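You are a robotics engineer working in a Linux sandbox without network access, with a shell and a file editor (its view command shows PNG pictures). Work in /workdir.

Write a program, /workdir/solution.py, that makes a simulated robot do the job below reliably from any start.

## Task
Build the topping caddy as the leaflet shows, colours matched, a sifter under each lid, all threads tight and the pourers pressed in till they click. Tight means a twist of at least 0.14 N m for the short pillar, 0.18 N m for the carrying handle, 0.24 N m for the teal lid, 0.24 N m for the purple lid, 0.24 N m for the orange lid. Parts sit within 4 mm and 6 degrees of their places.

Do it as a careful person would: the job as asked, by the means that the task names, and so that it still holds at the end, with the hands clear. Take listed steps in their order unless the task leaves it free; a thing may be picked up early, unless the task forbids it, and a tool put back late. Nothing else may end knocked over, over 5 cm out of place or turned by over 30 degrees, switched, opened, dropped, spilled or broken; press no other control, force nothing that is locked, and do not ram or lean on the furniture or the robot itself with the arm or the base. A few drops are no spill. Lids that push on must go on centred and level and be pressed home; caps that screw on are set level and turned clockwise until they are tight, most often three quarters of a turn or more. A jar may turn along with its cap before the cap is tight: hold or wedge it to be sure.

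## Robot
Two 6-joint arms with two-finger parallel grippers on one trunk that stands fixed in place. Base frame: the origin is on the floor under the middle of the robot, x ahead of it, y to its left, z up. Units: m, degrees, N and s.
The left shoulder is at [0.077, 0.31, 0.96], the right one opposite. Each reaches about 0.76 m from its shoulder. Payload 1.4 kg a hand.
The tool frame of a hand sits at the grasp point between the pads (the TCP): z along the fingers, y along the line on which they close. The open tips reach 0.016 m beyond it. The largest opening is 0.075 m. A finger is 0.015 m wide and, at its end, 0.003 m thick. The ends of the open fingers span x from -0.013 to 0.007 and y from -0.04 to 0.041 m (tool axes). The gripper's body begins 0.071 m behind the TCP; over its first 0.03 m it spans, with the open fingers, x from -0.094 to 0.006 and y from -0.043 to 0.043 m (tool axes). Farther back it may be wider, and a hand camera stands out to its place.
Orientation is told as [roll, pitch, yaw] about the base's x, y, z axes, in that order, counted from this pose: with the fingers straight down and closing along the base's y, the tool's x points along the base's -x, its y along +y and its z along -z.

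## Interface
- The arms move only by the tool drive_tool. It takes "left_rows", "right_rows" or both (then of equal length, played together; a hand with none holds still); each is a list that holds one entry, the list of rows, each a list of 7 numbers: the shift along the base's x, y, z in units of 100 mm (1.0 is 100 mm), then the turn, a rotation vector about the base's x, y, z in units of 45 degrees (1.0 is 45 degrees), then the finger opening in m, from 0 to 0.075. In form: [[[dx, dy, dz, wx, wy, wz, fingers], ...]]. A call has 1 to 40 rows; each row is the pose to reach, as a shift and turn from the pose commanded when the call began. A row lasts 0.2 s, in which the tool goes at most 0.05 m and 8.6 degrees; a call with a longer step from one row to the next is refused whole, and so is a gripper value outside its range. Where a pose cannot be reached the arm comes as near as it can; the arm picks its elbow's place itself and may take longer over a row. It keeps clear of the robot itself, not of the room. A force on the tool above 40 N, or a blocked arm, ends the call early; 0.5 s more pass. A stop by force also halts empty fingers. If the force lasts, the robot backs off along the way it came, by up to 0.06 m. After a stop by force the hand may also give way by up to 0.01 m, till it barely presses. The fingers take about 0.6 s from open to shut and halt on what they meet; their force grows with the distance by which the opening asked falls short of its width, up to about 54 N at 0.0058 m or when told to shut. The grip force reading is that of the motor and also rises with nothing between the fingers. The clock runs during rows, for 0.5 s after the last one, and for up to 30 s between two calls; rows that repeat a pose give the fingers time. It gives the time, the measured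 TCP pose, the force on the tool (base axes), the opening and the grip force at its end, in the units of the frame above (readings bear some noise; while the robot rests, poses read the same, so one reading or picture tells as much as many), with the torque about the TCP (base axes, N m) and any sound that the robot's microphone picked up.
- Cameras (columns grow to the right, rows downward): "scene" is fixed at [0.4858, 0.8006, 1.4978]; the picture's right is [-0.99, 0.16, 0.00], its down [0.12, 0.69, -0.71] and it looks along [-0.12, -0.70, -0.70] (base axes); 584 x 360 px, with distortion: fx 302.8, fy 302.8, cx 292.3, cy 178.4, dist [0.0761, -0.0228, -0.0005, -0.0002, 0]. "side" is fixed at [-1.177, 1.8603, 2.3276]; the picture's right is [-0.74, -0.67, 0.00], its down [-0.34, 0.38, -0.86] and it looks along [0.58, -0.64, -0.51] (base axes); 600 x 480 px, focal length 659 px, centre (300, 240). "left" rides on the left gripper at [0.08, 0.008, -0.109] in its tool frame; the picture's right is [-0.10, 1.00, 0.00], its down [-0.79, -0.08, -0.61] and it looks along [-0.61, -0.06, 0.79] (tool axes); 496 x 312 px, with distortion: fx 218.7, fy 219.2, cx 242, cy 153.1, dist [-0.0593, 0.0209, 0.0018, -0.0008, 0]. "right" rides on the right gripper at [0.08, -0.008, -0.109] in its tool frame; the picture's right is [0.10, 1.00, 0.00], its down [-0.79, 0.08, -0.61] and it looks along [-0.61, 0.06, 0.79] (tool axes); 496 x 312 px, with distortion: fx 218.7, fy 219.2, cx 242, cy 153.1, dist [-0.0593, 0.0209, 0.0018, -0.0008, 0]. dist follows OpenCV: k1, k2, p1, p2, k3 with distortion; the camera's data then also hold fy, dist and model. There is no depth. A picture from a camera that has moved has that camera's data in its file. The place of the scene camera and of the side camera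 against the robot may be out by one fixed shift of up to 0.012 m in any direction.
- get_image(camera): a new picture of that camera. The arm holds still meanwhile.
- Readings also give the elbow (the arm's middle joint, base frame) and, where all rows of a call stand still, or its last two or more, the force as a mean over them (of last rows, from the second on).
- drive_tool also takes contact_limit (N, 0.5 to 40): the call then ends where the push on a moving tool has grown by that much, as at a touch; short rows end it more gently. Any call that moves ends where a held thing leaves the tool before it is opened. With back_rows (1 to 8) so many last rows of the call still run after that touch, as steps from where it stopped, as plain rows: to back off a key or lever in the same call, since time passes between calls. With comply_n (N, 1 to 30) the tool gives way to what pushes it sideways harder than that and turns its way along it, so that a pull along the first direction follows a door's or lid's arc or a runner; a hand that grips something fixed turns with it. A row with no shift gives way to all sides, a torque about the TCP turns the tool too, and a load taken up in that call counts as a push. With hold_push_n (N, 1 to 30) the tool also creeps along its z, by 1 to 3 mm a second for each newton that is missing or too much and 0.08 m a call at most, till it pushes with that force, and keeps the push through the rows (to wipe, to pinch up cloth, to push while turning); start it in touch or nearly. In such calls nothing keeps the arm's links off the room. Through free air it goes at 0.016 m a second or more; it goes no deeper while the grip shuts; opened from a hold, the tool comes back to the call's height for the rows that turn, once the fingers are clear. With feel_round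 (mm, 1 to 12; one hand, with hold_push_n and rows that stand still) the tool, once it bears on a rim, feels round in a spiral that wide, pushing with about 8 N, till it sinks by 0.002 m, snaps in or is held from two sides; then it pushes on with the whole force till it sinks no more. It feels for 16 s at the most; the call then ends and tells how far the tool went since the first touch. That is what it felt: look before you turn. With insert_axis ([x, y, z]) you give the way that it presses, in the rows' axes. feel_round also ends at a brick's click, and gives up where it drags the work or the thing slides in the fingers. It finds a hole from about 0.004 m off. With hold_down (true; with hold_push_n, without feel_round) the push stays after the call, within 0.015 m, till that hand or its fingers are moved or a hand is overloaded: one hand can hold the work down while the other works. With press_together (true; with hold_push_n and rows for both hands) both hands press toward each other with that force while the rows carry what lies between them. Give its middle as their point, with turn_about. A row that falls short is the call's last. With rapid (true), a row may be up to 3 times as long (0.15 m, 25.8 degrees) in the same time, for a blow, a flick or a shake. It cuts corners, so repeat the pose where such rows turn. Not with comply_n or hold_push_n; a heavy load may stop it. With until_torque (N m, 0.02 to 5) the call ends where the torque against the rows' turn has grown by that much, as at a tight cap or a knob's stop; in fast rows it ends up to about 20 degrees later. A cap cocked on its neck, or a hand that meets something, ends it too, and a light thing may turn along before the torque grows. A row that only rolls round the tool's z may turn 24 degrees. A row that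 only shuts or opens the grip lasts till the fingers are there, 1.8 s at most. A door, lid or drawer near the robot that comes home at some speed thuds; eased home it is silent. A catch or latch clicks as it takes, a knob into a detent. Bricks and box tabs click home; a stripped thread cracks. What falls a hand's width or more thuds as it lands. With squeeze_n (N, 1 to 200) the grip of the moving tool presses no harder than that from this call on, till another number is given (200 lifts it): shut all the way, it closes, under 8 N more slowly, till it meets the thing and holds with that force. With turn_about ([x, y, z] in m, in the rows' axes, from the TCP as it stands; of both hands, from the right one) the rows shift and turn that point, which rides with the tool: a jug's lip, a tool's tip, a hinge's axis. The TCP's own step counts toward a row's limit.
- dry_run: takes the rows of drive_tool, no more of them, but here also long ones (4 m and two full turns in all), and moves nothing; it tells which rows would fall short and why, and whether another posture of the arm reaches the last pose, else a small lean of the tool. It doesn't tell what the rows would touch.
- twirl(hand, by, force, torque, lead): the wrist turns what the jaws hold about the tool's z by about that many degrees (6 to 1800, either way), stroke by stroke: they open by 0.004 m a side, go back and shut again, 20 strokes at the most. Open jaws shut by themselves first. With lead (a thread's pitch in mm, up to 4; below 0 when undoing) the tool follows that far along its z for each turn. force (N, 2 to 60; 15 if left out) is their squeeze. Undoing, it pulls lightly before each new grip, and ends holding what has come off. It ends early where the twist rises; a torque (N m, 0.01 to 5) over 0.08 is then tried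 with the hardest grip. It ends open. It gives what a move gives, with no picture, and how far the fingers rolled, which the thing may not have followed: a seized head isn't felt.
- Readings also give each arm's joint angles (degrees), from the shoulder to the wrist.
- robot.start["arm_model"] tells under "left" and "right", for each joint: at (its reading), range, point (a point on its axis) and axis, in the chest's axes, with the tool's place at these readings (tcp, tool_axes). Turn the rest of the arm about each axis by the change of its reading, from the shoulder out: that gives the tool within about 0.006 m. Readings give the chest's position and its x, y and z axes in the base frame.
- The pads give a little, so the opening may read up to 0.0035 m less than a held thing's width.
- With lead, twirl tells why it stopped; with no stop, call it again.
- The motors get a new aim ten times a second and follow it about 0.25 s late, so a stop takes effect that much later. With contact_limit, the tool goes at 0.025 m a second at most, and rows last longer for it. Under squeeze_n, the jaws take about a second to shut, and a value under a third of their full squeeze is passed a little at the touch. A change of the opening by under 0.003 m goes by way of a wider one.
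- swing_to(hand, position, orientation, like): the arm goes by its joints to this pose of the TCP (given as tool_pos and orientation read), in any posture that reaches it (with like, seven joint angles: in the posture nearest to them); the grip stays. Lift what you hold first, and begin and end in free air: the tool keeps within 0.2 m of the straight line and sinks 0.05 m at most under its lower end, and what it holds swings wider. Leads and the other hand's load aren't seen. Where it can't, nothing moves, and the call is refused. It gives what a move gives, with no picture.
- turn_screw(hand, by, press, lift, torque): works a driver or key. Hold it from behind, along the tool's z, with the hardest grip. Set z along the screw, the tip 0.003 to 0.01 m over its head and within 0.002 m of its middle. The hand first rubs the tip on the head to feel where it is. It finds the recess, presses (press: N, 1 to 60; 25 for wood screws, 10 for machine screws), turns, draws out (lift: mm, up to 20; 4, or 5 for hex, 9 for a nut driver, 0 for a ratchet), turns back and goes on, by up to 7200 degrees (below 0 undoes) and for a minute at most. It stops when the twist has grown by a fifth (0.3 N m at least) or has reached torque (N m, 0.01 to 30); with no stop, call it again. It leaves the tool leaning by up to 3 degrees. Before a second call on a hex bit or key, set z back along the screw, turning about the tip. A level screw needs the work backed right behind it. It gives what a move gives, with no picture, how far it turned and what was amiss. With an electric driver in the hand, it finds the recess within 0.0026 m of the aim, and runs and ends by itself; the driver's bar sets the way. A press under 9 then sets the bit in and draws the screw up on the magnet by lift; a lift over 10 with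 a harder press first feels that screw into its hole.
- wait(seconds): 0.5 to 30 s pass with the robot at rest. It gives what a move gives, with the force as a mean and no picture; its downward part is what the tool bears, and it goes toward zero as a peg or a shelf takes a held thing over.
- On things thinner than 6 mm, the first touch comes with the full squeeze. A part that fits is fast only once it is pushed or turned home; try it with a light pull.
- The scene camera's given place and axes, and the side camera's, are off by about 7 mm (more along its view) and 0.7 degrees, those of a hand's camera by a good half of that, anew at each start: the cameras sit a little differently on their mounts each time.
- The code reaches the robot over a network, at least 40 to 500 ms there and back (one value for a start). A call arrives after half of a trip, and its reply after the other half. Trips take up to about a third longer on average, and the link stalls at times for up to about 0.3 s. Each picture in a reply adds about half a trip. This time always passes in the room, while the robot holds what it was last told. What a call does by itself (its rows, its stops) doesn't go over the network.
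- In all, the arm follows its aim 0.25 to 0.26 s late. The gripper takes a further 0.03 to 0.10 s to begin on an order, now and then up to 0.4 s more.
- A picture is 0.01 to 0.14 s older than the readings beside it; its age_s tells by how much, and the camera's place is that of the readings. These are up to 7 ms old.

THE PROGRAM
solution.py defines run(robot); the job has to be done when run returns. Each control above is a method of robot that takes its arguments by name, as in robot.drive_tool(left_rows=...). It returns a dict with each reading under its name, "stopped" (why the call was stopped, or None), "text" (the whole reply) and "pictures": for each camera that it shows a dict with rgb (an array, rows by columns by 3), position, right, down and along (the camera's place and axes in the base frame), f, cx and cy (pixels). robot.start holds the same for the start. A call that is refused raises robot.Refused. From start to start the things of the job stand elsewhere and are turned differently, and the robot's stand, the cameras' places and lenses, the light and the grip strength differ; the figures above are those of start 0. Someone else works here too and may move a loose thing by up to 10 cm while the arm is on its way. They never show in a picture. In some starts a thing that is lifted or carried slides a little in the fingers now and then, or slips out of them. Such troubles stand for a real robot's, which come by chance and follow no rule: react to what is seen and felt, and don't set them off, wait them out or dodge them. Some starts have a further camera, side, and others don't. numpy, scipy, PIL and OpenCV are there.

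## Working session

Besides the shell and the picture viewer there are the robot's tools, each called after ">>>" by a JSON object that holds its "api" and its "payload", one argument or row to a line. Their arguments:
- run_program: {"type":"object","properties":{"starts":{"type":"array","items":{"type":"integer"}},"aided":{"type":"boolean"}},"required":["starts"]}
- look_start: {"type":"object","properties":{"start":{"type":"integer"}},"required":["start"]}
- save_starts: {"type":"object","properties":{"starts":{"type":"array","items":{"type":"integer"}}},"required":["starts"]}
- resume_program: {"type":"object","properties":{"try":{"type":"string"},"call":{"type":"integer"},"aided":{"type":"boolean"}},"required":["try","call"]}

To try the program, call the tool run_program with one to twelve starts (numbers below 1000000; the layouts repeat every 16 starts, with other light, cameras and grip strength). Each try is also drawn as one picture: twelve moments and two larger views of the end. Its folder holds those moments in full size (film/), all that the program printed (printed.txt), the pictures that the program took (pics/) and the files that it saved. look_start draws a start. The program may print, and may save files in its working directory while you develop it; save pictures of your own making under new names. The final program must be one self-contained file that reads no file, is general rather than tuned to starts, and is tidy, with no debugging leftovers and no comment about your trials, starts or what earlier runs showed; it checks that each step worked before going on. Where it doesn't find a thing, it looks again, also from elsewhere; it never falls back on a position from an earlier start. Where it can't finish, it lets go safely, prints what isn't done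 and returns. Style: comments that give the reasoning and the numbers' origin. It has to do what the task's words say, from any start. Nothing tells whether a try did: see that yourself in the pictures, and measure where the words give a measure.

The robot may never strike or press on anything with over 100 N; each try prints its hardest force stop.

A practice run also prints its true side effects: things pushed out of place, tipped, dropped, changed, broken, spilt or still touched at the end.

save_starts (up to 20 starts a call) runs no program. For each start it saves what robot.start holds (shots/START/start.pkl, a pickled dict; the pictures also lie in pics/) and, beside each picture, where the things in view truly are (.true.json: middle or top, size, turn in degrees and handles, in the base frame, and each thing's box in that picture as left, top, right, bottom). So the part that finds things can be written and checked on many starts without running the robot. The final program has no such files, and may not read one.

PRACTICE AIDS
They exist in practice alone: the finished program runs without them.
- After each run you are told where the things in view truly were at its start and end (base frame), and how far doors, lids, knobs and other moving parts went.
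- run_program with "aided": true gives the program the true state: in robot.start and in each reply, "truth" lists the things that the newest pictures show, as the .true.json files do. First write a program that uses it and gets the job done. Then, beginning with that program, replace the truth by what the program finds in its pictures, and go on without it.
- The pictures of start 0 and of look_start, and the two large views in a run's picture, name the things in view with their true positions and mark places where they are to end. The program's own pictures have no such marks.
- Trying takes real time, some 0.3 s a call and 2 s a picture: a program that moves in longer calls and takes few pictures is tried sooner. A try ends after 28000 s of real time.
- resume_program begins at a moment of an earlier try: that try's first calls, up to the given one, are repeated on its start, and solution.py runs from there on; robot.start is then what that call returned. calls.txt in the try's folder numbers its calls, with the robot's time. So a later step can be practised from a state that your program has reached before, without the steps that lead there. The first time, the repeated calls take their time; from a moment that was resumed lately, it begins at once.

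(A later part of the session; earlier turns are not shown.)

```bash
cd /workdir; cat src/c_belief.py src/d_arm.py
```

```text
# -------------------------------------------------------------------- belief
# One Kalman filter holds the errors of both arms, of the cameras' mounts and of every part's
# pose. A picture only tells where a part is relative to a camera; the filter shares that out.

class Belief:
    def __init__(self):
        self.cov = np.zeros((0, 0))
        self.owners = []

    def add(self, owner, sigma):
        n, m = len(self.cov), len(sigma)
        self.cov = np.pad(self.cov, (0, m))
        self.cov[n:, n:] = np.diag(np.square(sigma))
        self.owners.append(owner)
        return slice(n, n + m)

    def replace(self, slot, J, sigma):
        """The states in `slot` become J times the old state, plus fresh noise."""
        rows = J @ self.cov
        self.cov[slot, :], self.cov[:, slot] = rows, rows.T
        self.cov[slot, slot] = rows @ J.T + np.diag(np.square(sigma))

    def loosen(self, slot, sigma, axes=np.eye(3)):
        self.cov[slot, slot] += both(axes) @ np.diag(np.square(sigma)) @ both(axes).T

    def correct(self, J, before, found, after):
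        """J times the state had covariance `before`; it was `found`, with covariance `after`."""
        gain = np.linalg.solve(before, J @ self.cov).T
        self.cov -= gain @ (before - after) @ gain.T
        self.cov = (self.cov + self.cov.T) / 2
        step = gain @ found
        for owner in self.owners:
            owner.correct(step[owner.slot])

    def observe(self, J, found, sigma):
        """J times the state was measured as `found`, with independent errors `sigma`."""
        before = J @ self.cov @ J.T + 1e-14 * np.eye(len(J))
        gain = before @ np.linalg.inv(before + np.diag(np.square(sigma)))
        self.correct(J, before, gain @ found, before - gain @ before)


class Body:
    """Something with a pose in the room (`world`) that depends on the filter's state (`jacobian`)."""

    def relative_jacobian(self, other):
        if other is None:
            return self.jacobian()
        return self.jacobian() - lever(self.world()[:3, 3] - other.world()[:3, 3]) @ other.jacobian()


class Frame(Body):
    """An uncertain pose, relative to a parent frame or (parent None) to the room."""

    def __init__(self, belief, parent, local, sigma):
        self.belief, self.parent, self.local = belief, parent, local
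        self.slot = belief.add(self, sigma)

    def correct(self, step):
        self.local = nudged(self.local, step)

    def world(self):
        return self.parent.world() @ self.local if self.parent else self.local

    def jacobian(self):
        """How the pose in the room is nudged by each of the filter's states."""
        if self.parent:
            R = self.parent.world()[:3, :3]
            J = lever(R @ self.local[:3, 3]) @ self.parent.jacobian()
        else:
            R, J = np.eye(3), np.zeros((6, len(self.belief.cov)))
        J[:, self.slot] += both(R)
        return J

    def hand_over(self, parent, sigma):
        """From now on it rides with `parent`; the change may have disturbed it by `sigma`."""
        T = parent.world() if parent else np.eye(4)
        J = both(T[:3, :3].T) @ self.relative_jacobian(parent)
        self.parent, self.local = parent, inverse(T) @ self.world()
        self.belief.replace(self.slot, J, sigma)

    def put(self, parent, local, sigma):
        """Forgets what was known and takes it to be at `local`."""
        self.parent, self.local = parent, local
        self.belief.replace(self.slot, np.zeros((6, len(self.belief.cov))), sigma)


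class Part(Frame):
    def __init__(self, belief, name, shape, foot=TABLE):
        super().__init__(belief, None, pose(), np.zeros(6))
        self.name, self.shape = name, shape
        self.foot = foot        # the height at which it is laid out
        self.seat = None        # once it is built in
        self.fast = False       # once it is screwed or pressed home
        self.known = False
        self.sightings = self.misses = 0
        self.tried = []         # the holds that have been used on it in this step

    def middle(self):
        return apply(self.world(), Z * self.shape.height / 2)

    def bottom(self):
        """The lowest of the parts that this one is built on, or itself."""
        return self.parent.bottom() if isinstance(self.parent, Part) else self

    def carrier(self):
        return self.bottom().parent



# ----------------------------------------------------------------------- arm

# Link sizes from robot.start['arm_model'].
SHOULDER, SHOULDER_OFFSET, UPPER_ARM, FOREARM, WRIST = np.array([0.06, 0.3, 0]), 0.02, 0.264, (0.245, 0.060), 0.074
WRIST_IN_TOOL = np.array([-0.044, 0, -0.1663])
GEAR = np.array([80, 80, 80, 10, 10, 10.0])     # N m/rad, from the lag of each joint under load
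STRAIGHT = 34 * DEG     # with the elbow straighter than this, the hand strays from its readings by up to 15 mm
OPEN = 0.075
# How the true arm differs from its readings, as (usual value, spread). Fitted to camera poses that
# were measured against the parts; this model leaves 0.4 mm and 0.06 degrees unexplained.
ZERO_ERRORS = np.zeros(6), np.array([1.2, 1, 1, 3, 2.5, 2.5]) * DEG
BENDING = np.array([0, .05, .01, .3, .6, 0]) * DEG, np.array([0, .03, .03, .2, .4, 0]) * DEG   # per N m of weight
REST = np.zeros(6), np.array([.06, .06, .08, .1, .1, .1]) * DEG     # new with each REST_RANGE of motion
STAND = np.r_[0, 0, 0, 0, -0.75 * DEG, 0], np.r_[13 * MM, 4 * MM, 4 * MM, 0.3 * DEG, 0.45 * DEG, 0]
REST_RANGE = 15 * DEG
SLACK = np.array([.12, .02, 0, .02, .05, .04]) * DEG    # a joint trails its motor by this much
FRICTION = np.array([.11, .25, .15, .12, .13, .15]) * DEG   # and the motor trails its command by this much
TURNOVER = 0.08 * DEG       # a smaller step back is not worth reversing a joint for


class Arm(Body):
    """Kinematics of one arm, with what is learned about how its readings err."""

    def __init__(self, belief, side, start):
        self.belief, self.side, self.sign = belief, side, 1 if side == 'left' else -1
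        model = start['arm_model'][side]
        self.limits = np.array([r for r, axis in zip(model['range'], model['axis']) if length(axis)]) * DEG
        self.shoulder = start['chest position'] + SHOULDER * [1, self.sign, 1]

        self.errors, sigma = np.hstack([ZERO_ERRORS, BENDING, REST, STAND])
        self.slot = belief.add(self, sigma)
        self.joints, self.slack = np.zeros(6), np.zeros(6)
        self.read(start)
        self.command = self.reading         # the pose that rows are counted from
        self.sense = np.zeros(6)            # from -1 to 1, the way that each joint last moved
        self.sag = np.zeros(6)              # how far the joints hang off their command, friction and load aside
        self.load = 0.0                     # the weight (N) that the hand bears
        self.aim = min(self.width, OPEN)
        self.held, self.pinch = None, 0.0   # the part that it carries, and how wide the fingers stood on it
        self.origin = None                  # the hold in which it took that part up, and the part's pose then
        self.in_hand = None                 # the part's pose in the hand as it was taken
        self.whites = []

        # The camera's reported place is the tool reading plus the mount, plus a fixed shift.
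        picture = start['pictures'][side]
        axes = squared_up([picture[k] for k in ('right', 'down', 'along')])
        self.mount = pose([0.080, 0.0078 * self.sign, -0.1094], self.reading[:3, :3].T @ axes)
        self.camera_shift = picture['position'] - (self.reading @ self.mount)[:3, 3]
        self.camera = Frame(belief, self, self.mount, np.zeros(6))
        belief.loosen(self.camera.slot, spread(2.5, 5, 0.3, 0.3), self.mount[:3, :3])

    def stand(self):
        return nudged(pose(self.shoulder), self.errors[18:])

    def chain(self, q):
        """Where the tool and the joints truly are at true joint angles q (..., 6)."""
        T, points, _ = self.ideal_chain(q)
        S = self.stand() @ pose(-self.shoulder)
        return S @ T, apply(S, points)

    def solve(self, T):
        """The true joint angles for true tool poses T (..., 4, 4)."""
        return self.ideal_solve(pose(self.shoulder) @ inverse(self.stand()) @ np.asarray(T))

    def ideal_chain(self, q):
        """Tool poses at joint angles q as the robot reckons them, with each joint's point and axis."""
        q1, q2, q3, q4, q5, q6 = np.moveaxis(q[..., None], -2, 0)
        bearing, fore, pitch = -self.sign * q1, q2 + q3 - np.pi / 2, q2 + q3 + q4 - np.pi

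        def turn(a, b, angle):
            return np.cos(angle) * a + np.sin(angle) * b, np.cos(angle) * b - np.sin(angle) * a

        out, side = turn(X, Y, bearing)
        (up3, out3), (up4, out4) = turn(Z, out, fore), turn(Z, out, pitch)
        side5, up5 = turn(side, up4, self.sign * (q5 - np.pi / 2))
        out6, side6 = turn(out4, side5, self.sign * q6)
        p2 = self.shoulder + SHOULDER_OFFSET * out
        p3 = p2 + UPPER_ARM * turn(Z, out, q2)[0]
        p4 = p3 + FOREARM[0] * out3 + FOREARM[1] * up3
        p5 = p4 - WRIST * up4
        T = np.zeros(q.shape[:-1] + (4, 4))
        T[..., :3, :3] = np.stack([-out6, side6, -up5], -1)
        T[..., :3, 3], T[..., 3, 3] = p5 - T[..., :3, :3] @ WRIST_IN_TOOL, 1
        return (T, np.stack([self.shoulder + 0 * out, p2, p3, p4, p5, p5], -2),
                np.stack([-self.sign * Z + 0 * out, side, side, side, self.sign * out4, self.sign * up5], -2))

    def forward(self, q):
        T, points, axes = self.ideal_chain(q)
        return T, np.vstack([np.cross(axes, T[:3, 3] - points).T, axes.T])

    def ideal_solve(self, T):
        """The reverse of `ideal_chain`, elbow up. Out of reach, the elbow is straight."""
        wrist = T[..., :3, 3] + T[..., :3, :3] @ WRIST_IN_TOOL - self.shoulder
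        bearing = np.arctan2(wrist[..., 1], wrist[..., 0])
        c, s, R = np.cos(bearing)[..., None], np.sin(bearing)[..., None], T[..., :3, :3] @ FINGERS_DOWN
        out, side = c * R[..., 0, :] + s * R[..., 1, :], c * R[..., 1, :] - s * R[..., 0, :]
        pitch = np.arctan2(out[..., 2], R[..., 2, 2])
        r = np.hypot(wrist[..., 0], wrist[..., 1]) + WRIST * np.sin(pitch) - SHOULDER_OFFSET
        z = wrist[..., 2] + WRIST * np.cos(pitch)
        fore = np.hypot(*FOREARM)
        bend = np.arccos(np.clip((r * r + z * z - UPPER_ARM ** 2 - fore ** 2) / (2 * UPPER_ARM * fore), -1, 1))
        q2 = np.arctan2(r, z) - np.arctan2(fore * np.sin(bend), UPPER_ARM + fore * np.cos(bend))
        q3 = bend + np.arctan2(FOREARM[1], FOREARM[0])
        return np.stack([-self.sign * bearing, q2, q3, pitch + np.pi - q2 - q3,
                         np.pi / 2 - self.sign * np.arcsin(np.clip(side[..., 2], -1, 1)),
                         self.sign * np.arctan2(side[..., 0], side[..., 1])], -1)

    def room(self, q):
        """How far true joint angles q, and their readings, are from a limit or a straight elbow."""
        low = np.maximum(self.limits[:, 0], np.r_[-np.inf, -np.inf, STRAIGHT, -np.inf, 10 * DEG, -np.inf])
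        pair = np.stack([q, self.as_read(q)])
        return np.minimum(pair - low, self.limits[:, 1] - pair).min((0, -1))

    def error_terms(self, q):
        """True minus read joint angles are this matrix times the joints' errors."""
        T, points, axes = self.ideal_chain(q)
        # Rough masses (kg) at the elbow, the wrist and the palm; the filter learns the scale.
        palm = T[..., :3, 3] + T[..., :3, :3] @ [-0.044, 0, -0.12]
        weight = sum((np.cross(at[..., None, :] - points, -9.8 * kg * Z) * axes).sum(-1) * (np.arange(6) < carriers)
                     for kg, at, carriers in ((1.2, points[..., 2, :], 2), (1.0, points[..., 3, :], 3), (1.0, palm, 6)))
        one = np.ones_like(q)
        return np.concatenate([one, weight, one], -1)[..., None, :] * np.tile(np.eye(6), 3)

    def as_read(self, q):
        """What the joints read when they truly stand at q."""
        return q - self.error_terms(q - self.errors[:6]) @ self.errors[:18] - self.slack

    def springs(self, q):
        """How far the joints at postures q give way per unit of force and torque about the TCP."""
        T, points, axes = self.chain(q)[0], *self.ideal_chain(q)[1:]
        return np.concatenate([np.cross(axes, T[..., None, :3, 3] - points), axes], -1) / GEAR[:, None]

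    def commands(self, postures, wrench):
        """The poses to command so that the arm passes these true postures while the tool exerts `wrench`."""
        senses = []
        for step in np.diff(postures, axis=0, prepend=self.posture()[None]):
            self.sense = np.clip(self.sense + step / TURNOVER, -1, 1)
            senses.append(self.sense)
        lead = (self.springs(postures) @ (wrench + np.r_[Z * self.load, 0, 0, 0])[..., None])[..., 0]
        return self.ideal_chain(self.as_read(postures) + self.slack + self.sag + (FRICTION + SLACK) * senses + lead)[0]

    def strain(self):
        """How far the joints are held back from their command by something other than friction and load."""
        return (self.ideal_solve(self.command) - self.joints - self.sag - FRICTION * self.sense
                - self.springs(self.posture())[:, 2] * self.load)

    def correct(self, step):
        self.errors = self.errors + step
        self.state = None

    def now(self):
        if self.state is None:
            terms = self.error_terms(self.joints)
            q = self.joints + terms @ self.errors[:18] + self.slack
            T = self.chain(q)[0]
            self.state = T, np.hstack([self.forward(q)[1] @ terms, lever(T[:3, 3] - self.shoulder)]), q
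        return self.state

    def world(self):
        return self.now()[0]

    def posture(self):
        return self.now()[2]

    def jacobian(self):
        J = np.zeros((6, len(self.belief.cov)))
        J[:, self.slot] = self.now()[1]
        return J

    def bearing(self, point):
        return np.arctan2(point[1] - self.shoulder[1], point[0] - self.shoulder[0])

    def read(self, reply):
        roll, pitch, yaw = np.array(reply[self.side + '_orientation']) * DEG
        self.width = reply[self.side + '_grip_width']
        self.note(pose(reply[self.side + '_tool_pos'], rot(Z * yaw) @ rot(Y * pitch) @ rot(X * roll) @ FINGERS_DOWN))

    def note(self, reading):
        """Takes a new tool reading. It is finer than the joint readings, so the joints follow from it."""
        q = self.ideal_solve(reading)
        self.slack = np.clip(self.slack - (q - self.joints), -SLACK, SLACK)
        keep = np.exp(-np.abs(q - self.joints).max() / REST_RANGE)
        if keep < 0.995:
            rest = slice(self.slot.start + 12, self.slot.start + 18)
            self.errors[12:18] *= keep
            self.belief.replace(rest, keep * np.eye(len(self.belief.cov))[rest], np.sqrt(1 - keep ** 2) * REST[1])
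        self.reading, self.joints, self.state = reading, q, None

    def note_way(self, commands):
        """The side from which each joint came to its end decides where its slack lies."""
        way = self.ideal_solve(np.array(commands))
        for q in way - way[-1]:
            self.slack = np.where(np.abs(q) > 1 * DEG, np.sign(q) * SLACK, self.slack)
        self.state = None

    def note_picture(self, picture):
        axes = squared_up([picture[k] for k in ('right', 'down', 'along')])
        self.note(pose(picture['position'] - self.camera_shift, axes) @ inverse(self.mount))
```

```bash
cd /workdir; cat src/e_view.py
```

```text
# -------------------------------------------------------------------- vision

# Hue (degrees), its tolerance and the least saturation of each paint, after white balance.
PAINTS = {'yellow': (44.5, 7, 0.50), 'red': (5, 9, 0.50), 'green': (97, 25, 0.30), 'orange': (23, 7, 0.58),
          'purple': (292, 25, 0.28), 'teal': (181, 20, 0.32), 'wood': (30, 7, 0.28), 'rim': (30, 9, 0.28)}
HOLE, DULL = MATERIALS.index('hole'), MATERIALS.index('dull')
# Paint turns grey where it shines, and steel mirrors anything. Where a part is well expected, such
# pixels count this much; in a search they would let too much pass.
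GLOSS = 0.6


def ramp(x, zero, one):
    return np.clip((x - zero) / (one - zero), 0, 1)


def sample(image, uv):
    """Bilinear values of an image at pixel positions of shape (m, n, 2)."""
    pieces = np.array_split(uv.astype(np.float32), uv.shape[1] // 30000 + 1, 1)     # remap's size limit
    return np.hstack([cv2.remap(image, p, None, cv2.INTER_LINEAR, borderMode=cv2.BORDER_REPLICATE) for p in pieces])


class Fit:
    """A model laid on a picture: how it had to be nudged, and how much of its outline agreed."""

    def __init__(self, nudge=None, before=None, after=None, matched=0, shown=0, tint=0.0):
        self.nudge, self.before, self.after, self.matched, self.shown = nudge, before, after, matched, shown
        self.share = matched / max(shown, 1)
        self.tint = tint        # the share that agreed in its colour too

    def surprise(self):
        """The nudge, in standard deviations of what was expected."""
        return np.sqrt(self.nudge @ np.linalg.solve(self.before, self.nudge))


class View:
    """One picture, with the means to fit the parts' outlines to it."""

    def __init__(self, picture, camera, whites):
        self.camera = camera
        self.focal = np.array([picture['f'], picture['fy']])
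        self.centre = np.array([picture['cx'], picture['cy']])
        self.lens = np.array(picture['dist'], float)
        rgb = picture['rgb'].astype(np.float32)
        self.size = np.array(rgb.shape[1::-1])
        # The bright, pale pixels are mostly the white bench. `whites` gathers them over a camera's pictures.
        value = rgb.max(2)
        pale = (rgb.min(2) > 0.7 * value) & (value > np.percentile(value, 75))
        if pale.mean() > 0.05 or not whites:
            whites.append(np.median(rgb[pale], 0))
        self.rgb = rgb / np.median(whites, 0).astype(np.float32)
        self.soft = cv2.GaussianBlur(self.rgb, (0, 0), 1.2)
        self.hsv = cv2.split(cv2.cvtColor(cv2.GaussianBlur(self.rgb, (0, 0), 0.6), cv2.COLOR_RGB2HSV))
        # How much darker a pixel is than what lies round it, where that is so in every direction.
        grey = np.log(cv2.GaussianBlur(self.rgb.mean(2), (0, 0), 1.0) + 0.05)
        self.dip = np.min([cv2.morphologyEx(grey, cv2.MORPH_BLACKHAT, k.astype(np.uint8))
                           for k in (np.ones((1, 11)), np.ones((11, 1)), np.eye(9), np.eye(9)[::-1])], 0)
        self.maps = {}

    def likeness(self, material):
        """For each pixel, from 0 to 1, how well it could be that material."""
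        if material not in self.maps:
            hue, saturation, value = self.hsv
            if material in PAINTS:
                middle, tolerance, least = PAINTS[material]
                like = ramp(np.abs(wrap(hue - middle, 360)), 1.6 * tolerance, 0.7 * tolerance)
                like *= ramp(saturation, least - 0.12, least) * ramp(value, 0.05, 0.12)
                if material == 'wood':
                    like *= ramp(saturation, 0.68, 0.56)
            elif material == 'steel':
                like = ramp(saturation, 0.5, 0.3) * ramp(value, 0.3, 0.45)
            elif material == 'dull':
                like = np.zeros_like(hue)
            elif material == 'hole':
                like = ramp(self.dip, 0.01, 0.08) * ramp(cv2.GaussianBlur(saturation, (0, 0), 2), 0.45, 0.3)
            else:
                like = ramp(saturation, 0.4, 0.25) * ramp(value, 0.62, 0.45)
            self.maps[material] = like.astype(np.float32)
        return self.maps[material]

    def like_at(self, material, uv, gloss=0.0):
        like = np.zeros(uv.shape[:2], np.float32)
        for m in np.unique(material):
            name, at = MATERIALS[m], uv[material == m]
            shiny = ramp(sample(self.hsv[1], at), 0.5, 0.3) if name in OILS + SPICES else name in ('steel', 'dull')
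            like[material == m] = np.maximum(sample(self.likeness(name), at), gloss * shiny)
        return like

    def pixels(self, P):
        """Where points in the room (..., 3) show, and which of them are in the picture."""
        C = self.camera.world()
        Q = (P - C[:3, 3]) @ C[:3, :3]
        xy = Q[..., :2] / np.maximum(Q[..., 2:], 1e-3)
        r2 = np.minimum((xy ** 2).sum(-1, keepdims=True), 4)
        k1, k2, p1, p2, k3 = self.lens
        gain, tangential = 1 + r2 * (k1 + r2 * (k2 + r2 * k3)), np.array([p2, p1])
        uv = self.centre + self.focal * (xy * (gain + 2 * xy @ tangential[:, None]) + tangential * r2)
        return uv, (Q[..., 2] > 0.02) & (r2[..., 0] < 4) & ((uv > 3) & (uv < self.size - 4)).all(-1)

    def project(self, P):
        """As `pixels`, with the derivatives of the pixels by the points in between."""
        uv, inside = self.pixels(P)
        return uv, np.stack([self.pixels(P + 1e-5 * axis)[0] - uv for axis in (X, Y, Z)], 2) / 1e-5, inside

    def rays(self, step):
        """A grid of pixels and their directions in the room."""
        uv = np.mgrid[2:self.size[0] - 2:step, 2:self.size[1] - 2:step].reshape(2, -1).T.astype(float)
        xy = cv2.undistortPoints((uv - self.centre)[:, None] / self.focal, np.eye(3), self.lens)[:, 0]
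        return uv, unit(np.c_[xy, np.ones(len(xy))]) @ self.camera.world()[:3, :3].T

    def edge_score(self, at, normal, material, gloss=0.0):
        """From 0 to 1, how well the pixels `at` (n, m, 2) could be the edge of that material (n)."""
        inner, outer = at - 2 * normal, at + 2 * normal
        contrast = np.linalg.norm(sample(self.soft, inner) - sample(self.soft, outer), axis=2)
        score = contrast / (contrast + 0.15) * self.like_at(material, inner, gloss)
        if (material == HOLE).any():
            score[material == HOLE] = 3 * sample(self.likeness('hole'), at[material == HOLE])
        return score * ((at > 0) & (at < self.size)).all(2)

    def guesses(self, shape, foot, free, screens):
        """Rough poses, best first, at which a part could stand. `free` tells where there is room for it."""
        eye = self.camera.world()[:3, 3]
        uv, rays = self.rays(5 if shape.radius > 0.1 else 1 if shape is SIFTER else 2)
        P = eye + rays * (foot + shape.anchor - eye[2]) / np.minimum(rays[:, 2:], -0.2)
        like = self.likeness(shape.material)
        if shape.material == 'steel':       # as pale as the bench, but not as even
            like = like * (cv2.blur(np.abs(cv2.Laplacian(self.soft[..., 1], -1)), (9, 9)) > 0.004)
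        near = np.linalg.norm(P - eye, axis=1) < 0.25 + 5 * shape.size       # farther off it is too small to be sure of
        keep = near & (rays[:, 2] < -0.3) & (sample(like if shape is SIFTER else cv2.blur(like, (5, 5)), uv[None])[0] > 0.4)
        keep[keep] = free(P[keep]) & ~hidden(screens, eye, P[keep])
        P = P[keep] - Z * shape.anchor
        if not len(P):
            return []
        score, yaw = (self.probe_scores if shape.probes else self.round_scores)(shape, P)
        found = []
        while len(found) < 4 and score.max() > (0.55 if shape.probes else 0.2):
            i = np.argmax(score)
            found.append(upright(P[i], yaw[i]))
            score[np.linalg.norm(P - P[i], axis=1) < min(0.8 * shape.radius, 0.03)] = 0
        return found

    def probe_scores(self, shape, P):
        """Scores each place by the colours at the shape's probes, for the best of all turns."""
        yaws = np.arange(0, shape.symmetry, 7.5 * DEG)
        score = np.zeros((len(yaws), len(P)))
        for point, material, wanted in shape.probes:
            uv, inside = self.pixels(P + np.array([rot(Z * a) @ point for a in yaws])[:, None])
            score += inside * (1 - np.abs(wanted - sample(self.likeness(material), uv))) / len(shape.probes)
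        return score.max(0), yaws[score.argmax(0)]

    def round_scores(self, shape, P):
        """Scores each place by the outline, which for a round part depends on the distance alone."""
        eye = self.camera.world()[:3, 3]
        far, yaw = np.hypot(*(P - eye)[:, :2].T), np.arctan2(*(P - eye)[:, 1::-1].T)
        score, ring = np.zeros(len(P)), np.round(far / 0.04)
        for r in np.unique(ring):
            i = ring == r
            edges = shape.edges(np.array([-far[i].mean(), 0, eye[2] - P[0, 2]]))
            keep = np.flatnonzero(edges[3] != DULL)
            points, _, outward, material = (a[keep[::len(keep) // 36 + 1]] for a in edges)
            if not len(points):
                continue
            c, s = np.cos(yaw[i])[:, None], np.sin(yaw[i])[:, None]
            at, beyond = (self.pixels(P[i] + Q[:, None, :1] * (c * X + s * Y) + Q[:, None, 1:2] * (c * Y - s * X)
                                      + Q[:, None, 2:] * Z)[0] for Q in (points, points + 1e-3 * outward))
            score[i] = self.edge_score(at, unit(beyond - at), material).mean(0)
        return score, yaw

    def outline(self, edges, T, screens, gloss=0.0):
        """The visible edge samples of a model at pose T: pixels, normals, motion per nudge, materials."""
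        P, tangent, outward, material = edges(apply(inverse(T), self.camera.world()[:3, 3]))
        P = apply(T, P)
        uv, slope, keep = self.project(P)
        keep &= (material != DULL) | (gloss > 0)
        keep[keep] = ~hidden(screens, self.camera.world()[:3, 3], P[keep])
        along = np.einsum('nij,nj->ni', slope, tangent @ T[:3, :3].T)
        # Samples that crowd closer than 2.5 pixels would only repeat each other.
        density = np.minimum(1, np.linalg.norm(along, axis=1) * EDGE_STEP / 2.5)
        keep &= np.diff(np.floor(np.cumsum(density)), prepend=0) > 0
        P, uv, slope, along, outward = P[keep], uv[keep], slope[keep], unit(along[keep]), outward[keep]
        normal = along[:, ::-1] * [1, -1]
        normal *= np.sign(np.einsum('ni,nij,nj->n', normal, slope, outward @ T[:3, :3].T))[:, None]
        motion = np.concatenate([slope, np.cross((P - T[:3, 3])[:, None], slope)], 2)
        self.points = apply(inverse(T), P), tangent[keep]  # DEV
        return uv, normal, motion, material[keep]

    def search(self, outline, cov, gloss):
        """The likeliest nudge within `cov`, by random trials that close in on the best so far."""
        pick = slice(None, None, len(outline[0]) // 120 + 1)
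        uv, normal, motion, material = (a[pick] for a in outline)
        root = np.linalg.cholesky(cov)
        random = np.random.default_rng(0)
        best = np.zeros(6)
        for count, width in ((1500, 1.3), (400, 0.6), (300, 0.35), (200, 0.2), (200, 0.1)):
            trials = best + width * random.normal(size=(count, 6)) * (np.arange(count) > 0)[:, None]
            at = uv[:, None] + np.einsum('nij,mj->nmi', motion @ root, trials)
            score = self.edge_score(at, normal[:, None], material, gloss).mean(0)
            best = trials[np.argmax(score - 0.002 * (trials ** 2).sum(1))]
        return root @ best

    def edge_offsets(self, outline, reach, gloss=0.0):
        """For each sample, how far along its normal the picture's edge lies, and how clear that is."""
        uv, normal, _, material = outline
        s = np.arange(-reach - 2.5, reach + 2.6, 0.5)
        at = uv[:, None] + s[:, None] * normal[:, None]
        along = normal[:, None, ::-1] * [1, -1]
        colours = sum(sample(self.rgb, at + k * along) for k in (-0.8, 0, 0.8)) / 3
        step = np.linalg.norm(colours[:, 4:] - colours[:, :-4], axis=2)[:, 2:-2]
        like, dots = self.like_at(material, at[:, 1:-9], gloss), material == HOLE
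        if dots.any():      # for these it is the darkest place that counts
            dark = -cv2.GaussianBlur(colours[dots].mean(2), (0, 0), 2, sigmaY=0.01)[:, 4:-4]
            step[dots], like[dots] = 0.3 + dark - dark.min(1, keepdims=True), sample(self.likeness('hole'), at[dots, 5:-5])
        before, here, after = step[:, :-2], step[:, 1:-1], step[:, 2:]
        s = s[5:-5]
        clear = (here >= before) & (here > after) & (here > 0.035)
        clear = clear * here / (here + 0.12) * like
        i, k = np.arange(len(uv)), np.argmax(clear * np.exp(-0.5 * (1.3 * s / reach) ** 2), 1)
        peak = 0.5 * (before - after)[i, k] / np.minimum((before - 2 * here + after)[i, k], -1e-6)
        return s[k] + 0.5 * np.clip(peak, -1, 1), clear[i, k]

    def bias(self, T, size):
        """Shading and rounded corners bias any one view. An outline is off by a quarter pixel, and the model
        by 0.3 mm; the distance, which follows from the size in the picture, suffers most (6 mm for a lid)."""
        ray = T[:3, 3] - self.camera.world()[:3, 3]
        across = 0.001 * length(ray)
        scale = (0.3 * MM + across) / size * (1 + (40 * MM / size) ** 2)
        cov = np.diag(np.square([across] * 3 + [scale / 2] * 3))
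        cov[:3, :3] += np.outer(ray, ray) * scale ** 2
        return cov

    def fit(self, edges, size, T, cov, screens, gloss=0.0):
        """Lays a model on the picture. T is where it is expected, `cov` how far that may be off."""
        cov = cov + self.bias(T, size)
        outline = self.outline(edges, T, screens, gloss)
        if len(outline[0]) < 10:
            return Fit()
        across = np.einsum('ni,nij->nj', outline[1], outline[2])
        wide = np.sqrt(((across @ cov) * across).sum(1).mean()) > 1.2       # pixels
        starts = [self.search(outline, cov, gloss)] if wide else []
        if gloss or not wide:
            starts.append(np.zeros(6))
        fits = [self.refine(edges, T, cov, screens, gloss, start) for start in starts]
        return max(fits, key=lambda fit: fit.share - min(0.015 * fit.surprise() ** 2, 0.12) if fit.shown else -1)

    def refine(self, edges, T, cov, screens, gloss, start):
        """Draws the model, nudged by `start`, to the nearest edges in the picture."""
        d = np.r_[start, 0]     # the nudge, and a swelling of the whole outline in pixels
        prior = np.linalg.inv(np.pad(cov, (0, 1)) + np.diag([0] * 6 + [0.15 ** 2]))
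        for reach in (4, 2.5, 2):
            uv, normal, motion, material = outline = self.outline(edges, nudged(T, d), screens, gloss)
            if len(uv) < 10:
                return Fit()
            offset, clear = self.edge_offsets(outline, reach, gloss)
            dots = (material == HOLE) & ((material == HOLE).sum() >= 16)
            # A sifter's dots are sure, while its outline comes and goes. An edge is good to 0.3 pixels.
            trust = np.where(dots == dots.any(), clear, 0.3 * clear) / 0.3 ** 2
            A = np.c_[np.einsum('ni,nij->nj', normal, motion), np.ones(len(uv))]
            target = offset + A[:, :6] @ d[:6]
            for scale in (reach / 2, reach / 3, reach / 4, reach / 4):
                weight = trust / (1 + ((target - A @ d) / scale) ** 2) ** 2
                information = prior + (A.T * weight) @ A
                d = np.linalg.solve(information, (A.T * weight) @ target)
        matched = (np.abs(target - A @ d) < 1) & (clear > 0.12)
        tinted = matched & (dots | (self.like_at(material, (uv - 4 * normal)[:, None])[:, 0] > 0.3))
        if dots.any() and (not gloss or matched[dots].mean() > matched.mean()):
            matched, tinted = matched[dots], tinted[dots]
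        return Fit(d[:6], cov, np.linalg.inv(information)[:6, :6], int(matched.sum()), len(matched), tinted.mean())


def hidden(screens, eye, P):
    """Which points lie behind one of the screens: (solid, inverse pose, centre, size, margin)."""
    out = np.zeros(len(P), bool)
    ray = P - eye
    for solid, back, centre, size, margin in screens:
        t = np.clip(ray @ (centre - eye) / (ray ** 2).sum(1), 0, 1)
        near = ~out & (((eye + t[:, None] * ray - centre) ** 2).sum(1) < (size + margin) ** 2)
        if near.any():
            out[near] = solid.hides(apply(back, eye), apply(back, P[near]), margin)
    return out
```

```bash
cd /workdir; cat src/f_bench.py; cat src/g_motion.py
```

```text
# --------------------------------------------------------------------- bench

RACK_FLOOR = TABLE + 6 * MM
RACK = Shape('rack', 140, 20, None, 0, [box((-136, 136), (-21, 21), (0, 20))], 180)
LEAFLET = Hull([(x, y, z) for y in (40, 600) for x, z in ((735, 740), (1000, 740), (885, 1040), (1000, 1040))], 100)
LOOSE = spread(25, 0.3, 0.2, 12)    # a part at rest whose place is not known yet


class Bench:
    """What is known of the parts and the arms, kept up to date by looking."""

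    def __init__(self, robot):
        self.robot, self.belief = robot, Belief()
        self.arms = self.left, self.right = [Arm(self.belief, side, robot.start) for side in ('left', 'right')]

        def parts(kind, colours, shape, foot=TABLE):
            return {c: Part(self.belief, f'{c} {kind}', shape(c), foot) for c in colours}

        self.base, self.plate = Part(self.belief, 'base', BASE), Part(self.belief, 'plate', PLATE)
        self.pillar, self.handle = Part(self.belief, 'pillar', PILLAR), Part(self.belief, 'handle', HANDLE, RACK_FLOOR)
        self.cruets, self.pourers = parts('cruet', OILS, cruet_shape), parts('pourer', OILS, pourer_shape, RACK_FLOOR)
        self.shakers, self.lids = parts('shaker', SPICES, shaker_shape), parts('lid', SPICES, lid_shape)
        self.sifters = [Part(self.belief, f'sifter {i}', SIFTER) for i in (1, 2, 3)]
        self.rack = Part(self.belief, 'rack', RACK)
        self.trial = Frame(self.belief, None, pose(), np.zeros(6))
        # Large and clear things come first: once found, they cannot be mistaken for the others.
        self.parts = [self.base, self.plate, *self.cruets.values(), *self.shakers.values(), self.handle,
                      *self.lids.values(), *self.pourers.values(), *self.sifters, self.pillar]

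    def other(self, arm):
        return self.right if arm is self.left else self.left

    def things(self):
        return [p for p in self.parts + [self.rack] if p.bottom().known]

    def family(self, part):
        """A part and all that is built on it."""
        return [part] + [p for child in self.parts if child.parent is part for p in self.family(child)]

    def missing(self):
        return [p for p in self.parts if not p.known]

    def covariance(self, frame, other):
        J = frame.relative_jacobian(other)
        return J @ self.belief.cov @ J.T

    def screens(self, arm):
        """All that may hide something from this arm's camera, by its owner."""
        def screen(solid, T, margin):
            return solid, inverse(T), apply(T, solid.centre), solid.size, margin

        screens = {p: [screen(p.shape, p.world(), 0.7 * MM)] for p in self.things()}
        for hand in self.arms:
            margin = (1.5 if hand is arm else 4) * MM
            screens[hand] = [screen(s, hand.world() @ T, margin) for s, T in hand_solids(hand.side, hand.width)
                             if hand is not arm or s is not CAMERA_HULL]
        return screens

    def snap(self, arm):
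        picture = self.robot.get_image(camera=arm.side)['pictures'][arm.side]
        arm.note_picture(picture)
        view = View(picture, arm.camera, arm.whites)
        view.screens = self.screens(arm)
        return view

    def lay_on(self, view, part, gloss):
        """Fits a part's outline to the picture, without believing it yet."""
        screens = [s for owner, group in view.screens.items() if owner is not part for s in group]
        return view.fit(part.shape.edges, part.shape.size, part.world(), self.covariance(part, view.camera), screens, gloss)

    def believe(self, view, frame, fit):
        self.belief.correct(frame.relative_jacobian(view.camera), fit.before, fit.nudge, fit.after)
        view.screens = self.screens(view.camera.parent)

    def measure_mount(self, arm, view):
        """The fingers are a known shape at a known place, so they tell how the camera sits."""
        edges = finger_edges(arm.width)
        fit = view.fit(lambda eye: edges, 0.1, arm.world(), self.covariance(arm, arm.camera), [])
        if fit.share > 0.6:
            self.believe(view, arm, fit)

    def measure(self, view, part):
        """True if the part is where it was expected, False if it is not, None if the picture cannot tell."""
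        # Until a second sighting has confirmed it, a part has to show its true colours.
        gloss, enough = (GLOSS, 0.66) if part.sightings > 1 else (0.0, part.shape.sure - 0.15)

        def agrees():
            return fit.share > enough and fit.tint > 0.15 and fit.surprise() < 5

        fit = self.lay_on(view, part, gloss)
        if agrees() and length(fit.nudge[3:5]) > 1.5 * DEG:
            # The filter is linear: after a large step it must start again from where it has got to.
            self.believe(view, part, Fit(fit.nudge, fit.before, fit.before))
            fit = self.lay_on(view, part, gloss)
        self.note('measure', view, part, fit)  # DEV
        if fit.shown < 15:
            return None
        if agrees():
            self.believe(view, part, fit)
            return True
        return None if enough - 0.1 < fit.share < enough and fit.surprise() < 5 else False

    def floors(self, part):
        """The heights at which a part may stand, each with a test of the places that have room for it there."""
        def gaps(P, things):
            return np.min([np.ones(len(P))] + [p.shape.footprint(apply(inverse(p.world()), P)) for p in things if p is not part], 0)

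        def free(P, but=None):
            return ((P[:, 0] > 0.27) & (P[:, 0] < 0.81) & (np.abs(P[:, 1]) < 0.65) & (LEAFLET.distance(P) > 20 * MM)
                    & (gaps(P, [p for p in self.things() if p.parent is None and p is not but]) > min(part.shape.radius, 0.08) - 8 * MM))

        if part.foot == RACK_FLOOR:
            yield RACK_FLOOR, lambda P: free(P, self.rack) & ((gaps(P, [self.rack]) < 5 * MM) | (not self.rack.known))
        if part.foot == TABLE or self.rack.known:
            yield TABLE, free
        if part.sightings and part.bottom() is not self.base and self.base.known:     # it may have fallen on the caddy
            deck = self.plate if self.plate.seat else self.base
            yield (deck.world()[2, 3] + deck.shape.anchor,
                   lambda P: (gaps(P, [deck]) <= 0) & (gaps(P, set(self.family(self.base)) - {self.base, deck}) > part.shape.radius / 2))

    def find(self, view, part):
        """Searches the whole picture for a part that stands somewhere on the bench."""
        shape, best = part.shape, None
        screens = [s for owner, group in view.screens.items() if owner is not part for s in group]
        turns = (-20 * DEG, 0, 20 * DEG) if shape is PILLAR else (0,)
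        for guess in [T for foot, free in self.floors(part) for T in view.guesses(shape, foot, free, screens)]:
            # The guess is a place in the picture, so it is the camera's height and tilt that are in doubt.
            self.trial.put(None, guess, LOOSE)
            cov = self.covariance(self.trial, view.camera)
            ray = unit(guess[:3, 3] + Z * shape.anchor - view.camera.world()[:3, 3])
            H = np.c_[np.eye(3) - np.outer(ray, ray), np.zeros((3, 3))]
            cov -= cov @ H.T @ np.linalg.solve(H @ cov @ H.T + (0.002 + shape.radius / 25) ** 2 * np.eye(3), H @ cov)
            for turn in turns:
                T = turned(guess, guess[:3, 3], Z * turn)
                fit = view.fit(shape.edges, shape.size, T, cov, screens)
                whole = len(view.outline(shape.edges, T, [])[0])
                self.note('guess', view, part, fit, T)  # DEV
                if (fit.share > shape.sure and fit.matched > max(20, 0 if shape is SIFTER else 0.4 * whole)
                        and (not best or fit.share > best[0].share)):
                    best = fit, T
        if best:
            part.put(None, best[1], LOOSE)
            part.sightings, part.misses = 1, 0
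            self.believe_found(view, part, best[0])
        return bool(best)

    def place_rack(self):
        """The rack is fixed, and runs under the four parts that stand in it."""
        racked = [self.handle, *self.pourers.values()]
        if not self.rack.known and all(p.known and p.sightings > 1 for p in racked):
            P = np.array([p.world()[:3, 3] for p in racked])
            run = np.linalg.svd(P - P.mean(0))[2][0]
            self.rack.put(None, upright(np.r_[P.mean(0)[:2], TABLE], np.arctan2(run[1], run[0])), np.zeros(6))
            self.rack.known = True

    def believe_found(self, view, part, fit):
        """The fit began from a narrower guess than the filter's: only what the picture added counts."""
        added = np.linalg.inv(fit.after) - np.linalg.inv(fit.before)
        before = self.covariance(part, view.camera) + view.bias(part.world(), part.shape.size)
        after = np.linalg.inv(np.linalg.inv(before) + added)
        part.known = True
        self.believe(view, part, Fit(after @ np.linalg.solve(fit.after, fit.nudge), before, after))

    def lookalikes(self, part):
        """The larger parts of which a piece could be taken for this one."""
        larger = [self.base] + [jars[c] for jars, tops in ((self.cruets, self.pourers), (self.shakers, self.lids))
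                                for c in tops if tops[c] is part]
        return [p for p in larger if p is not part]

    def look(self, arm, chief=()):
        """Takes a picture and brings all in it up to date. Gives what `measure` told of each part.
        The `chief` parts come last, when the others have told where the camera is."""
        view = self.snap(arm)
        if not arm.held and np.trace(self.covariance(arm, arm.camera)[:3, :3]) > (0.3 * MM) ** 2:
            self.measure_mount(arm, view)
        seen = {}
        for part in sorted((p for p in self.parts if p.bottom().known), key=lambda p: p in chief):
            if part in chief or view.pixels(part.middle())[1] and length(part.middle() - view.camera.world()[:3, 3]) < 0.5:
                seen[part] = self.measure(view, part)
        for part, verdict in seen.items():
            verdict = any(seen.get(p) for p in self.family(part)) or verdict
            if verdict is not None:
                part.sightings, part.misses = part.sightings + verdict, 0 if verdict else part.misses + 1
            if part.parent is None and part.misses > min(part.sightings - 1, 2):
                part.known = False      # it was moved, or something else was taken for it
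        for part in self.missing():
            if all(p.known for p in self.lookalikes(part)) and self.find(view, part):
                seen[part] = True
        self.place_rack()
        self.note('look', view, seen)  # DEV
        return seen

    def note(self, *what):  # DEV
        pass  # DEV


# -------------------------------------------------------------------- motion

MARGIN = 18 * MM            # kept on free moves: the arm trails its rows and cuts their corners
ROW = 0.2                   # seconds that a row lasts
FAR = 40 * MM               # clearances beyond this are not worked out
SWEEP = np.array([0.5, 0.45, 0.4, 0.25, 0.2, 0.14])     # m that the hand moves per radian of each joint
LINKS = [(1, 2, 0.040), (2, 3, 0.038), (3, 4, 0.042)]   # from joint, to joint, half thickness
# A way may pass these points, counted (outward, to the left, up) from its start, its middle and its end.
DETOURS = np.array([*product((0, -0.04, -0.09, -0.16), (0,), (0, 0.03, 0.06, 0.1, 0.15, 0.21, 0.28)),
                    *product((0, -0.06), (-0.035, 0.035), (0.01, 0.05))])[1:]
SHELF = box((-150, 150), (-500, 500), (700, 915), 100)     # the arms stand on it


class Trouble(Exception):
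    """A step did not go as it should."""


class NoWay(Trouble):
    """An arm cannot get there."""


def ease(n):
    """n fractions up to 1 that start and end gently."""
    t = np.arange(1, n + 1) / n
    return (t + t * t * (3 - 2 * t)) / 2


def between(A, B, fractions):
    d = difference(B, A)
    return np.array([nudged(A, d * t) for t in fractions])


class Mover(Bench):
    """Moves the arms by their true poses, round all that is known to be in the way."""

    snaps = 0       # how many the microphone has picked up

    def call(self, control, **arguments):
        try:
            reply = getattr(self.robot, control)(**arguments)
        except self.robot.Refused as refusal:
            raise Trouble(f'the robot refused a move: {refusal}') from None
        for arm in self.arms:
            arm.read(reply)
        self.snaps += any(line.startswith('heard') and 'snap' in line for line in reply['text'].split('\n'))
        return reply

    def clearance(self, arm, q, width=None, ignore=(), support=None):
        """For postures q (n, 6), the least distance of arm, hand and load from all else.
        The fingertips may come close to `support`, on which the part that they are to hold stands."""
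        T, joints = arm.chain(np.asarray(q))
        groups = [apply(place, solid.skin) for solid, place in hand_solids(arm.side, arm.aim if width is None else width)]
        tips = (0, len(FINGER_HULLS)) if support else ()
        things = [p for p in self.things() if p not in ignore]
        groups += [apply(inverse(arm.world()) @ p.world(), p.shape.skin) for p in things if p.carrier() is arm]
        things = [p for p in things if p.carrier() is not arm]
        obstacles = [(p.shape, p.world()) for p in things]
        other = self.other(arm)
        if other not in ignore:
            obstacles += [(solid, other.world() @ place) for solid, place in hand_solids(other.side, other.width)]
        obstacles += [(SHELF, pose())] + [(LEAFLET, pose())] * (LEAFLET not in ignore)
        # As long as a part is not found, it may stand anywhere.
        floor = max([TABLE] + [p.world()[2, 3] + p.shape.height if p.parent else p.foot + p.shape.height
                               for p in self.parts if not p.bottom().known])
        least = np.full(len(T), FAR)
        centres = np.array([apply(place, solid.centre) for solid, place in obstacles])
        sizes = np.array([solid.size for solid, _ in obstacles])
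        for k, P in enumerate(groups):
            if k not in tips:
                least = np.minimum(least, (T[:, 2, :3] @ P.T).min(1) + T[:, 2, 3] - floor)
            middle = P.mean(0)
            reach = np.linalg.norm(P - middle, axis=1).max()
            near = np.linalg.norm((T[:, :3, :3] @ middle + T[:, :3, 3])[:, None] - centres, axis=2) - sizes - reach < FAR
            if k in tips and support in things:
                near[:, things.index(support)] = False
            for j in np.flatnonzero(near.any(0)):
                solid, place = obstacles[j]
                i = np.flatnonzero(near[:, j])
                M = inverse(place) @ T[i]
                i, M = (a[solid.distance(M[:, :3, :3] @ middle + M[:, :3, 3]) - reach < least[i]] for a in (i, M))
                if len(i):
                    Q = P @ M[:, :3, :3].transpose(0, 2, 1) + M[:, None, :3, 3]
                    least[i] = np.minimum(least[i], solid.distance(Q.reshape(-1, 3)).reshape(len(i), -1).min(1))
        balls, radii = link_balls(joints)
        for solid, place in obstacles[:-2]:
            gap = solid.distance(apply(inverse(place), balls.reshape(-1, 3))).reshape(len(T), -1) - radii
            least = np.minimum(least, gap.min(1))
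        if other not in ignore:
            theirs = link_balls(other.chain(other.posture())[1])[0]
            mine = np.concatenate([balls, (T @ [-0.044, 0, -0.09, 1])[:, None, :3]], 1)
            least = np.minimum(least, np.linalg.norm(mine[:, :, None] - theirs, axis=3).min((1, 2)) - 0.11)
        return least

    def route(self, arm, goal, ignore, margin):
        """Postures to pass on the way to `goal`: the shortest safe way over some DETOURS."""
        ends = np.array([arm.posture(), goal])
        spare = np.minimum(self.clearance(arm, ends, ignore=ignore), margin)
        slack = np.clip(spare / 4, 1.5 * MM, 4 * MM)
        stops = [shifted(T, rot(Z * arm.bearing(T[:3, 3])) @ way) for T in arm.chain(np.vstack([ends, ends.mean(0)]))[0] for way in DETOURS]
        q = arm.solve(stops)
        q = q[arm.room(q) > 2 * DEG]
        q = np.vstack([ends, q[self.clearance(arm, q, ignore=ignore) > min(spare - slack)]])
        cost = np.linalg.norm((q[:, None] - q) * SWEEP, axis=2)
        cost = cost + 0.02 * (cost > 0)
        checked = set()
        for _ in range(250):
            distance, before = dijkstra(cost, indices=1, return_predecessors=True)
            if np.isinf(distance[0]):
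                break
            way = [0]
            while way[-1] != 1:
                way.append(before[way[-1]])
            for a, b in zip(way, way[1:]):
                if (a, b) not in checked:
                    n = int(cost[a, b] / 0.012) + 2
                    along = q[a] + np.linspace(0, 1, n)[:, None] * (q[b] - q[a])
                    # Near its ends a way may be as tight as they are.
                    gone = np.linalg.norm((along[:, None] - ends) * SWEEP, axis=2)
                    need = np.minimum(margin, (spare - slack + 0.06 * gone).min(1))
                    tight = self.clearance(arm, along, ignore=ignore) < need
                    if tight.any():
                        cost[a, b] = cost[b, a] = 0
                        for node, bad in ((a, tight[0]), (b, tight[-1])):
                            if bad:
                                cost[node], cost[:, node] = 0, 0
                        break
                    checked.add((a, b))
            else:
                return list(q[way])
        return []

    def drive(self, arm, postures, widths=None, wrench=None, **options):
        """Sends true postures as rows. Without a `wrench` to exert the hand is in free air, and its sag is learned."""
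        reply = self.send(arm, arm.commands(np.asarray(postures), np.zeros(6) if wrench is None else wrench), widths, **options)
        if wrench is None and not reply['stopped']:
            # A move ends half a millimetre off at random, so only part of a small miss is put down to sag.
            miss = arm.strain()
            arm.sag = arm.sag + miss - 0.5 * np.clip(miss, -0.25 * DEG, 0.25 * DEG)
        return reply

    def glide(self, arm, T, speed=0.06, **options):
        """A straight move to the tool pose T, at about `speed` (m/s)."""
        d = difference(T, arm.world())
        n = int(max(length(d[:3]), 0.12 * length(d[3:])) / (speed * ROW)) + 1
        return self.drive(arm, arm.solve(between(arm.world(), T, np.r_[ease(n), 1])), **options)

    def settle(self, arm, T, tolerance=1.2 * MM):
        """Brings the tool to T in free air. Friction leaves each move a little short, so it takes a few."""
        for _ in range(3):
            d = difference(T, arm.world())
            self.note('settle', arm, d)  # DEV
            if length(d[:3]) < tolerance and length(d[3:]) < tolerance / 0.1:
                break
            self.glide(arm, T)

    def send(self, arm, commands, widths=None, **options):
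        """Sends commanded poses as rows; a step too long for one row is split."""
        rows, last = [], arm.command
        for T, width in zip(commands, np.broadcast_to(arm.aim if widths is None else widths, len(commands))):
            d = difference(T, last)
            n = int(max(length(d[:3]) / 0.048, length(d[3:]) / (8.4 * DEG))) + 1
            rows += [(S, width) for S in between(last, T, np.arange(1, n + 1) / n)]
            last = T
        while rows:
            steps = np.array([difference(T, arm.command) for T, _ in rows[:40]])
            # Far round, the rotation vectors of two rows may differ by more than a row may turn.
            n = 1 + int(np.cumprod(np.linalg.norm(np.diff(steps[:, 3:], axis=0), axis=1) < 8.55 * DEG).sum())
            (poses, widths), rows = zip(*rows[:n]), rows[n:]
            numbers = np.c_[steps[:n] / np.repeat([0.1, 45 * DEG], 3), widths]
            reply = self.call('drive_tool', **{arm.side + '_rows': [numbers.round(6).tolist()]}, **options)
            arm.command, arm.aim = poses[-1], widths[-1]
            self.note('drive', arm, reply)  # DEV
            if reply['stopped']:
                arm.command, arm.sense = arm.reading, np.zeros(6)
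                break
            if 'approached as far as the arm can' in reply['text']:      # the robot kept clear of itself
                arm.command = arm.commands(arm.posture()[None], np.zeros(6))[0]
                raise NoWay(f'the {arm.side} arm fell short of its aim')
            arm.note_way(poses)
        self.check_grips()
        return reply

    def check_grips(self):
        """Fingers that have closed in have lost their part, which is then sought below them."""
        for arm in self.arms:
            part = arm.held
            if part and arm.width < arm.pinch - 6 * MM:
                arm.held, arm.load, part.seat, part.known = None, 0.0, None, False
                part.put(None, upright(np.r_[part.middle()[:2], TABLE], yaw_of(part.world())), LOOSE)
                raise Trouble(f'the {part.name} slipped out of the fingers')

    def travel(self, arm, T, width=None, ignore=(), shoo=True):
        """A free move to the tool pose T. With `shoo`, an idle other arm that bars the way is parked."""
        goal = arm.solve(T)
        if arm.room(goal) < 0:
            raise NoWay(f'out of the {arm.side} arm\'s reach')
        if width is not None:
            arm.aim = width
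        way = self.route(arm, goal, ignore, MARGIN)
        if not way and shoo and not self.other(arm).held:
            self.park(self.other(arm), shoo=False)
            way = self.route(arm, goal, ignore, MARGIN)
        pace = 1 if way else 0.5        # a narrow way is taken slowly
        way = way or self.route(arm, goal, ignore, MARGIN / 2)
        if not way:
            raise NoWay(f'no safe way for the {arm.side} arm')
        postures = []
        for a, b in zip(way, way[1:]):
            d = difference(*arm.chain(np.array([a, b]))[0])
            n = int(max(length(d[:3]) / 0.028, length(d[3:]) / (6 * DEG)) / pace) + 2
            postures += list(a + ease(n)[:, None] * (b - a))
        reply = self.drive(arm, postures + postures[-1:])
        if reply['stopped']:
            raise Trouble(f'the {arm.side} arm was stopped on its way: {reply["stopped"]}')

    def vantage(self, arm, point, far=0.28, heading=0.0, elevation=55 * DEG, ignore=(), radius=0.0):
        """A safe pose with a clear view of a point and of `radius` to each side of it, as near as may be to the
        wishes. Headings count from the arm's own."""
        options, costs = [], []
        for d, turn, lean, angle in product((0.16, 0.2, 0.24, 0.28, 0.33, 0.39), np.arange(-90, 91, 15) * DEG,
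                                            np.arange(-10, 61, 10) * DEG, (13 * DEG, 20 * DEG)):
            # The camera sees past the fingers from 2 to 30 degrees ahead of the tool's z.
            T = hand_pose(point, arm.bearing(point) + turn, lean)
            options.append(shifted(T, -T[:3, :3] @ (arm.mount[:3, 3] + d * np.array([-np.sin(angle), 0, np.cos(angle)]))))
            costs.append(((d - far) / 0.05) ** 2 + (wrap(turn - heading, np.pi) / 0.35) ** 2 + ((np.pi / 2 - lean - angle - elevation) / 0.2) ** 2
                         + (angle < 15 * DEG))
        options = np.array(options)[np.argsort(costs)]
        q = arm.solve(options)
        options, q = (a[arm.room(q) > 4 * DEG] for a in (options, q))
        screens = [s for owner, group in self.screens(arm).items() if owner is not arm and owner not in ignore for s in group]
        for i in range(0, len(q), 20):
            for T, gap in zip(options[i:i + 20], self.clearance(arm, q[i:i + 20])):
                points = point + np.outer([-radius, 0, radius], T[:3, 1])
                if gap > MARGIN + 5 * MM and not hidden(screens, (T @ arm.mount)[:3, 3], points).any():
                    return T
        raise NoWay(f'the {arm.side} camera cannot get a view')

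    def look_at(self, arm, point, *wishes, **more):
        self.travel(arm, self.vantage(arm, np.asarray(point), *wishes, **more))
        return self.look(arm)

    def park(self, arm, shoo=True):
        """Draws a hand back to its own side, above the bench's edge."""
        T = hand_pose([0.29, 0.40 * arm.sign, 0.97], 0.3 * arm.sign, 10 * DEG)
        if length(T[:3, 3] - arm.world()[:3, 3]) > 0.02:
            self.travel(arm, T, shoo=shoo)


def link_balls(joints):
    """An arm's links as rows of balls: their centres (..., n, 3) and radii."""
    t = np.linspace(0, 1, 6)[:, None]
    return (np.concatenate([joints[..., a, None, :] * (1 - t) + joints[..., b, None, :] * t for a, b, _ in LINKS], -2),
            np.repeat([radius for _, _, radius in LINKS], len(t)))
```

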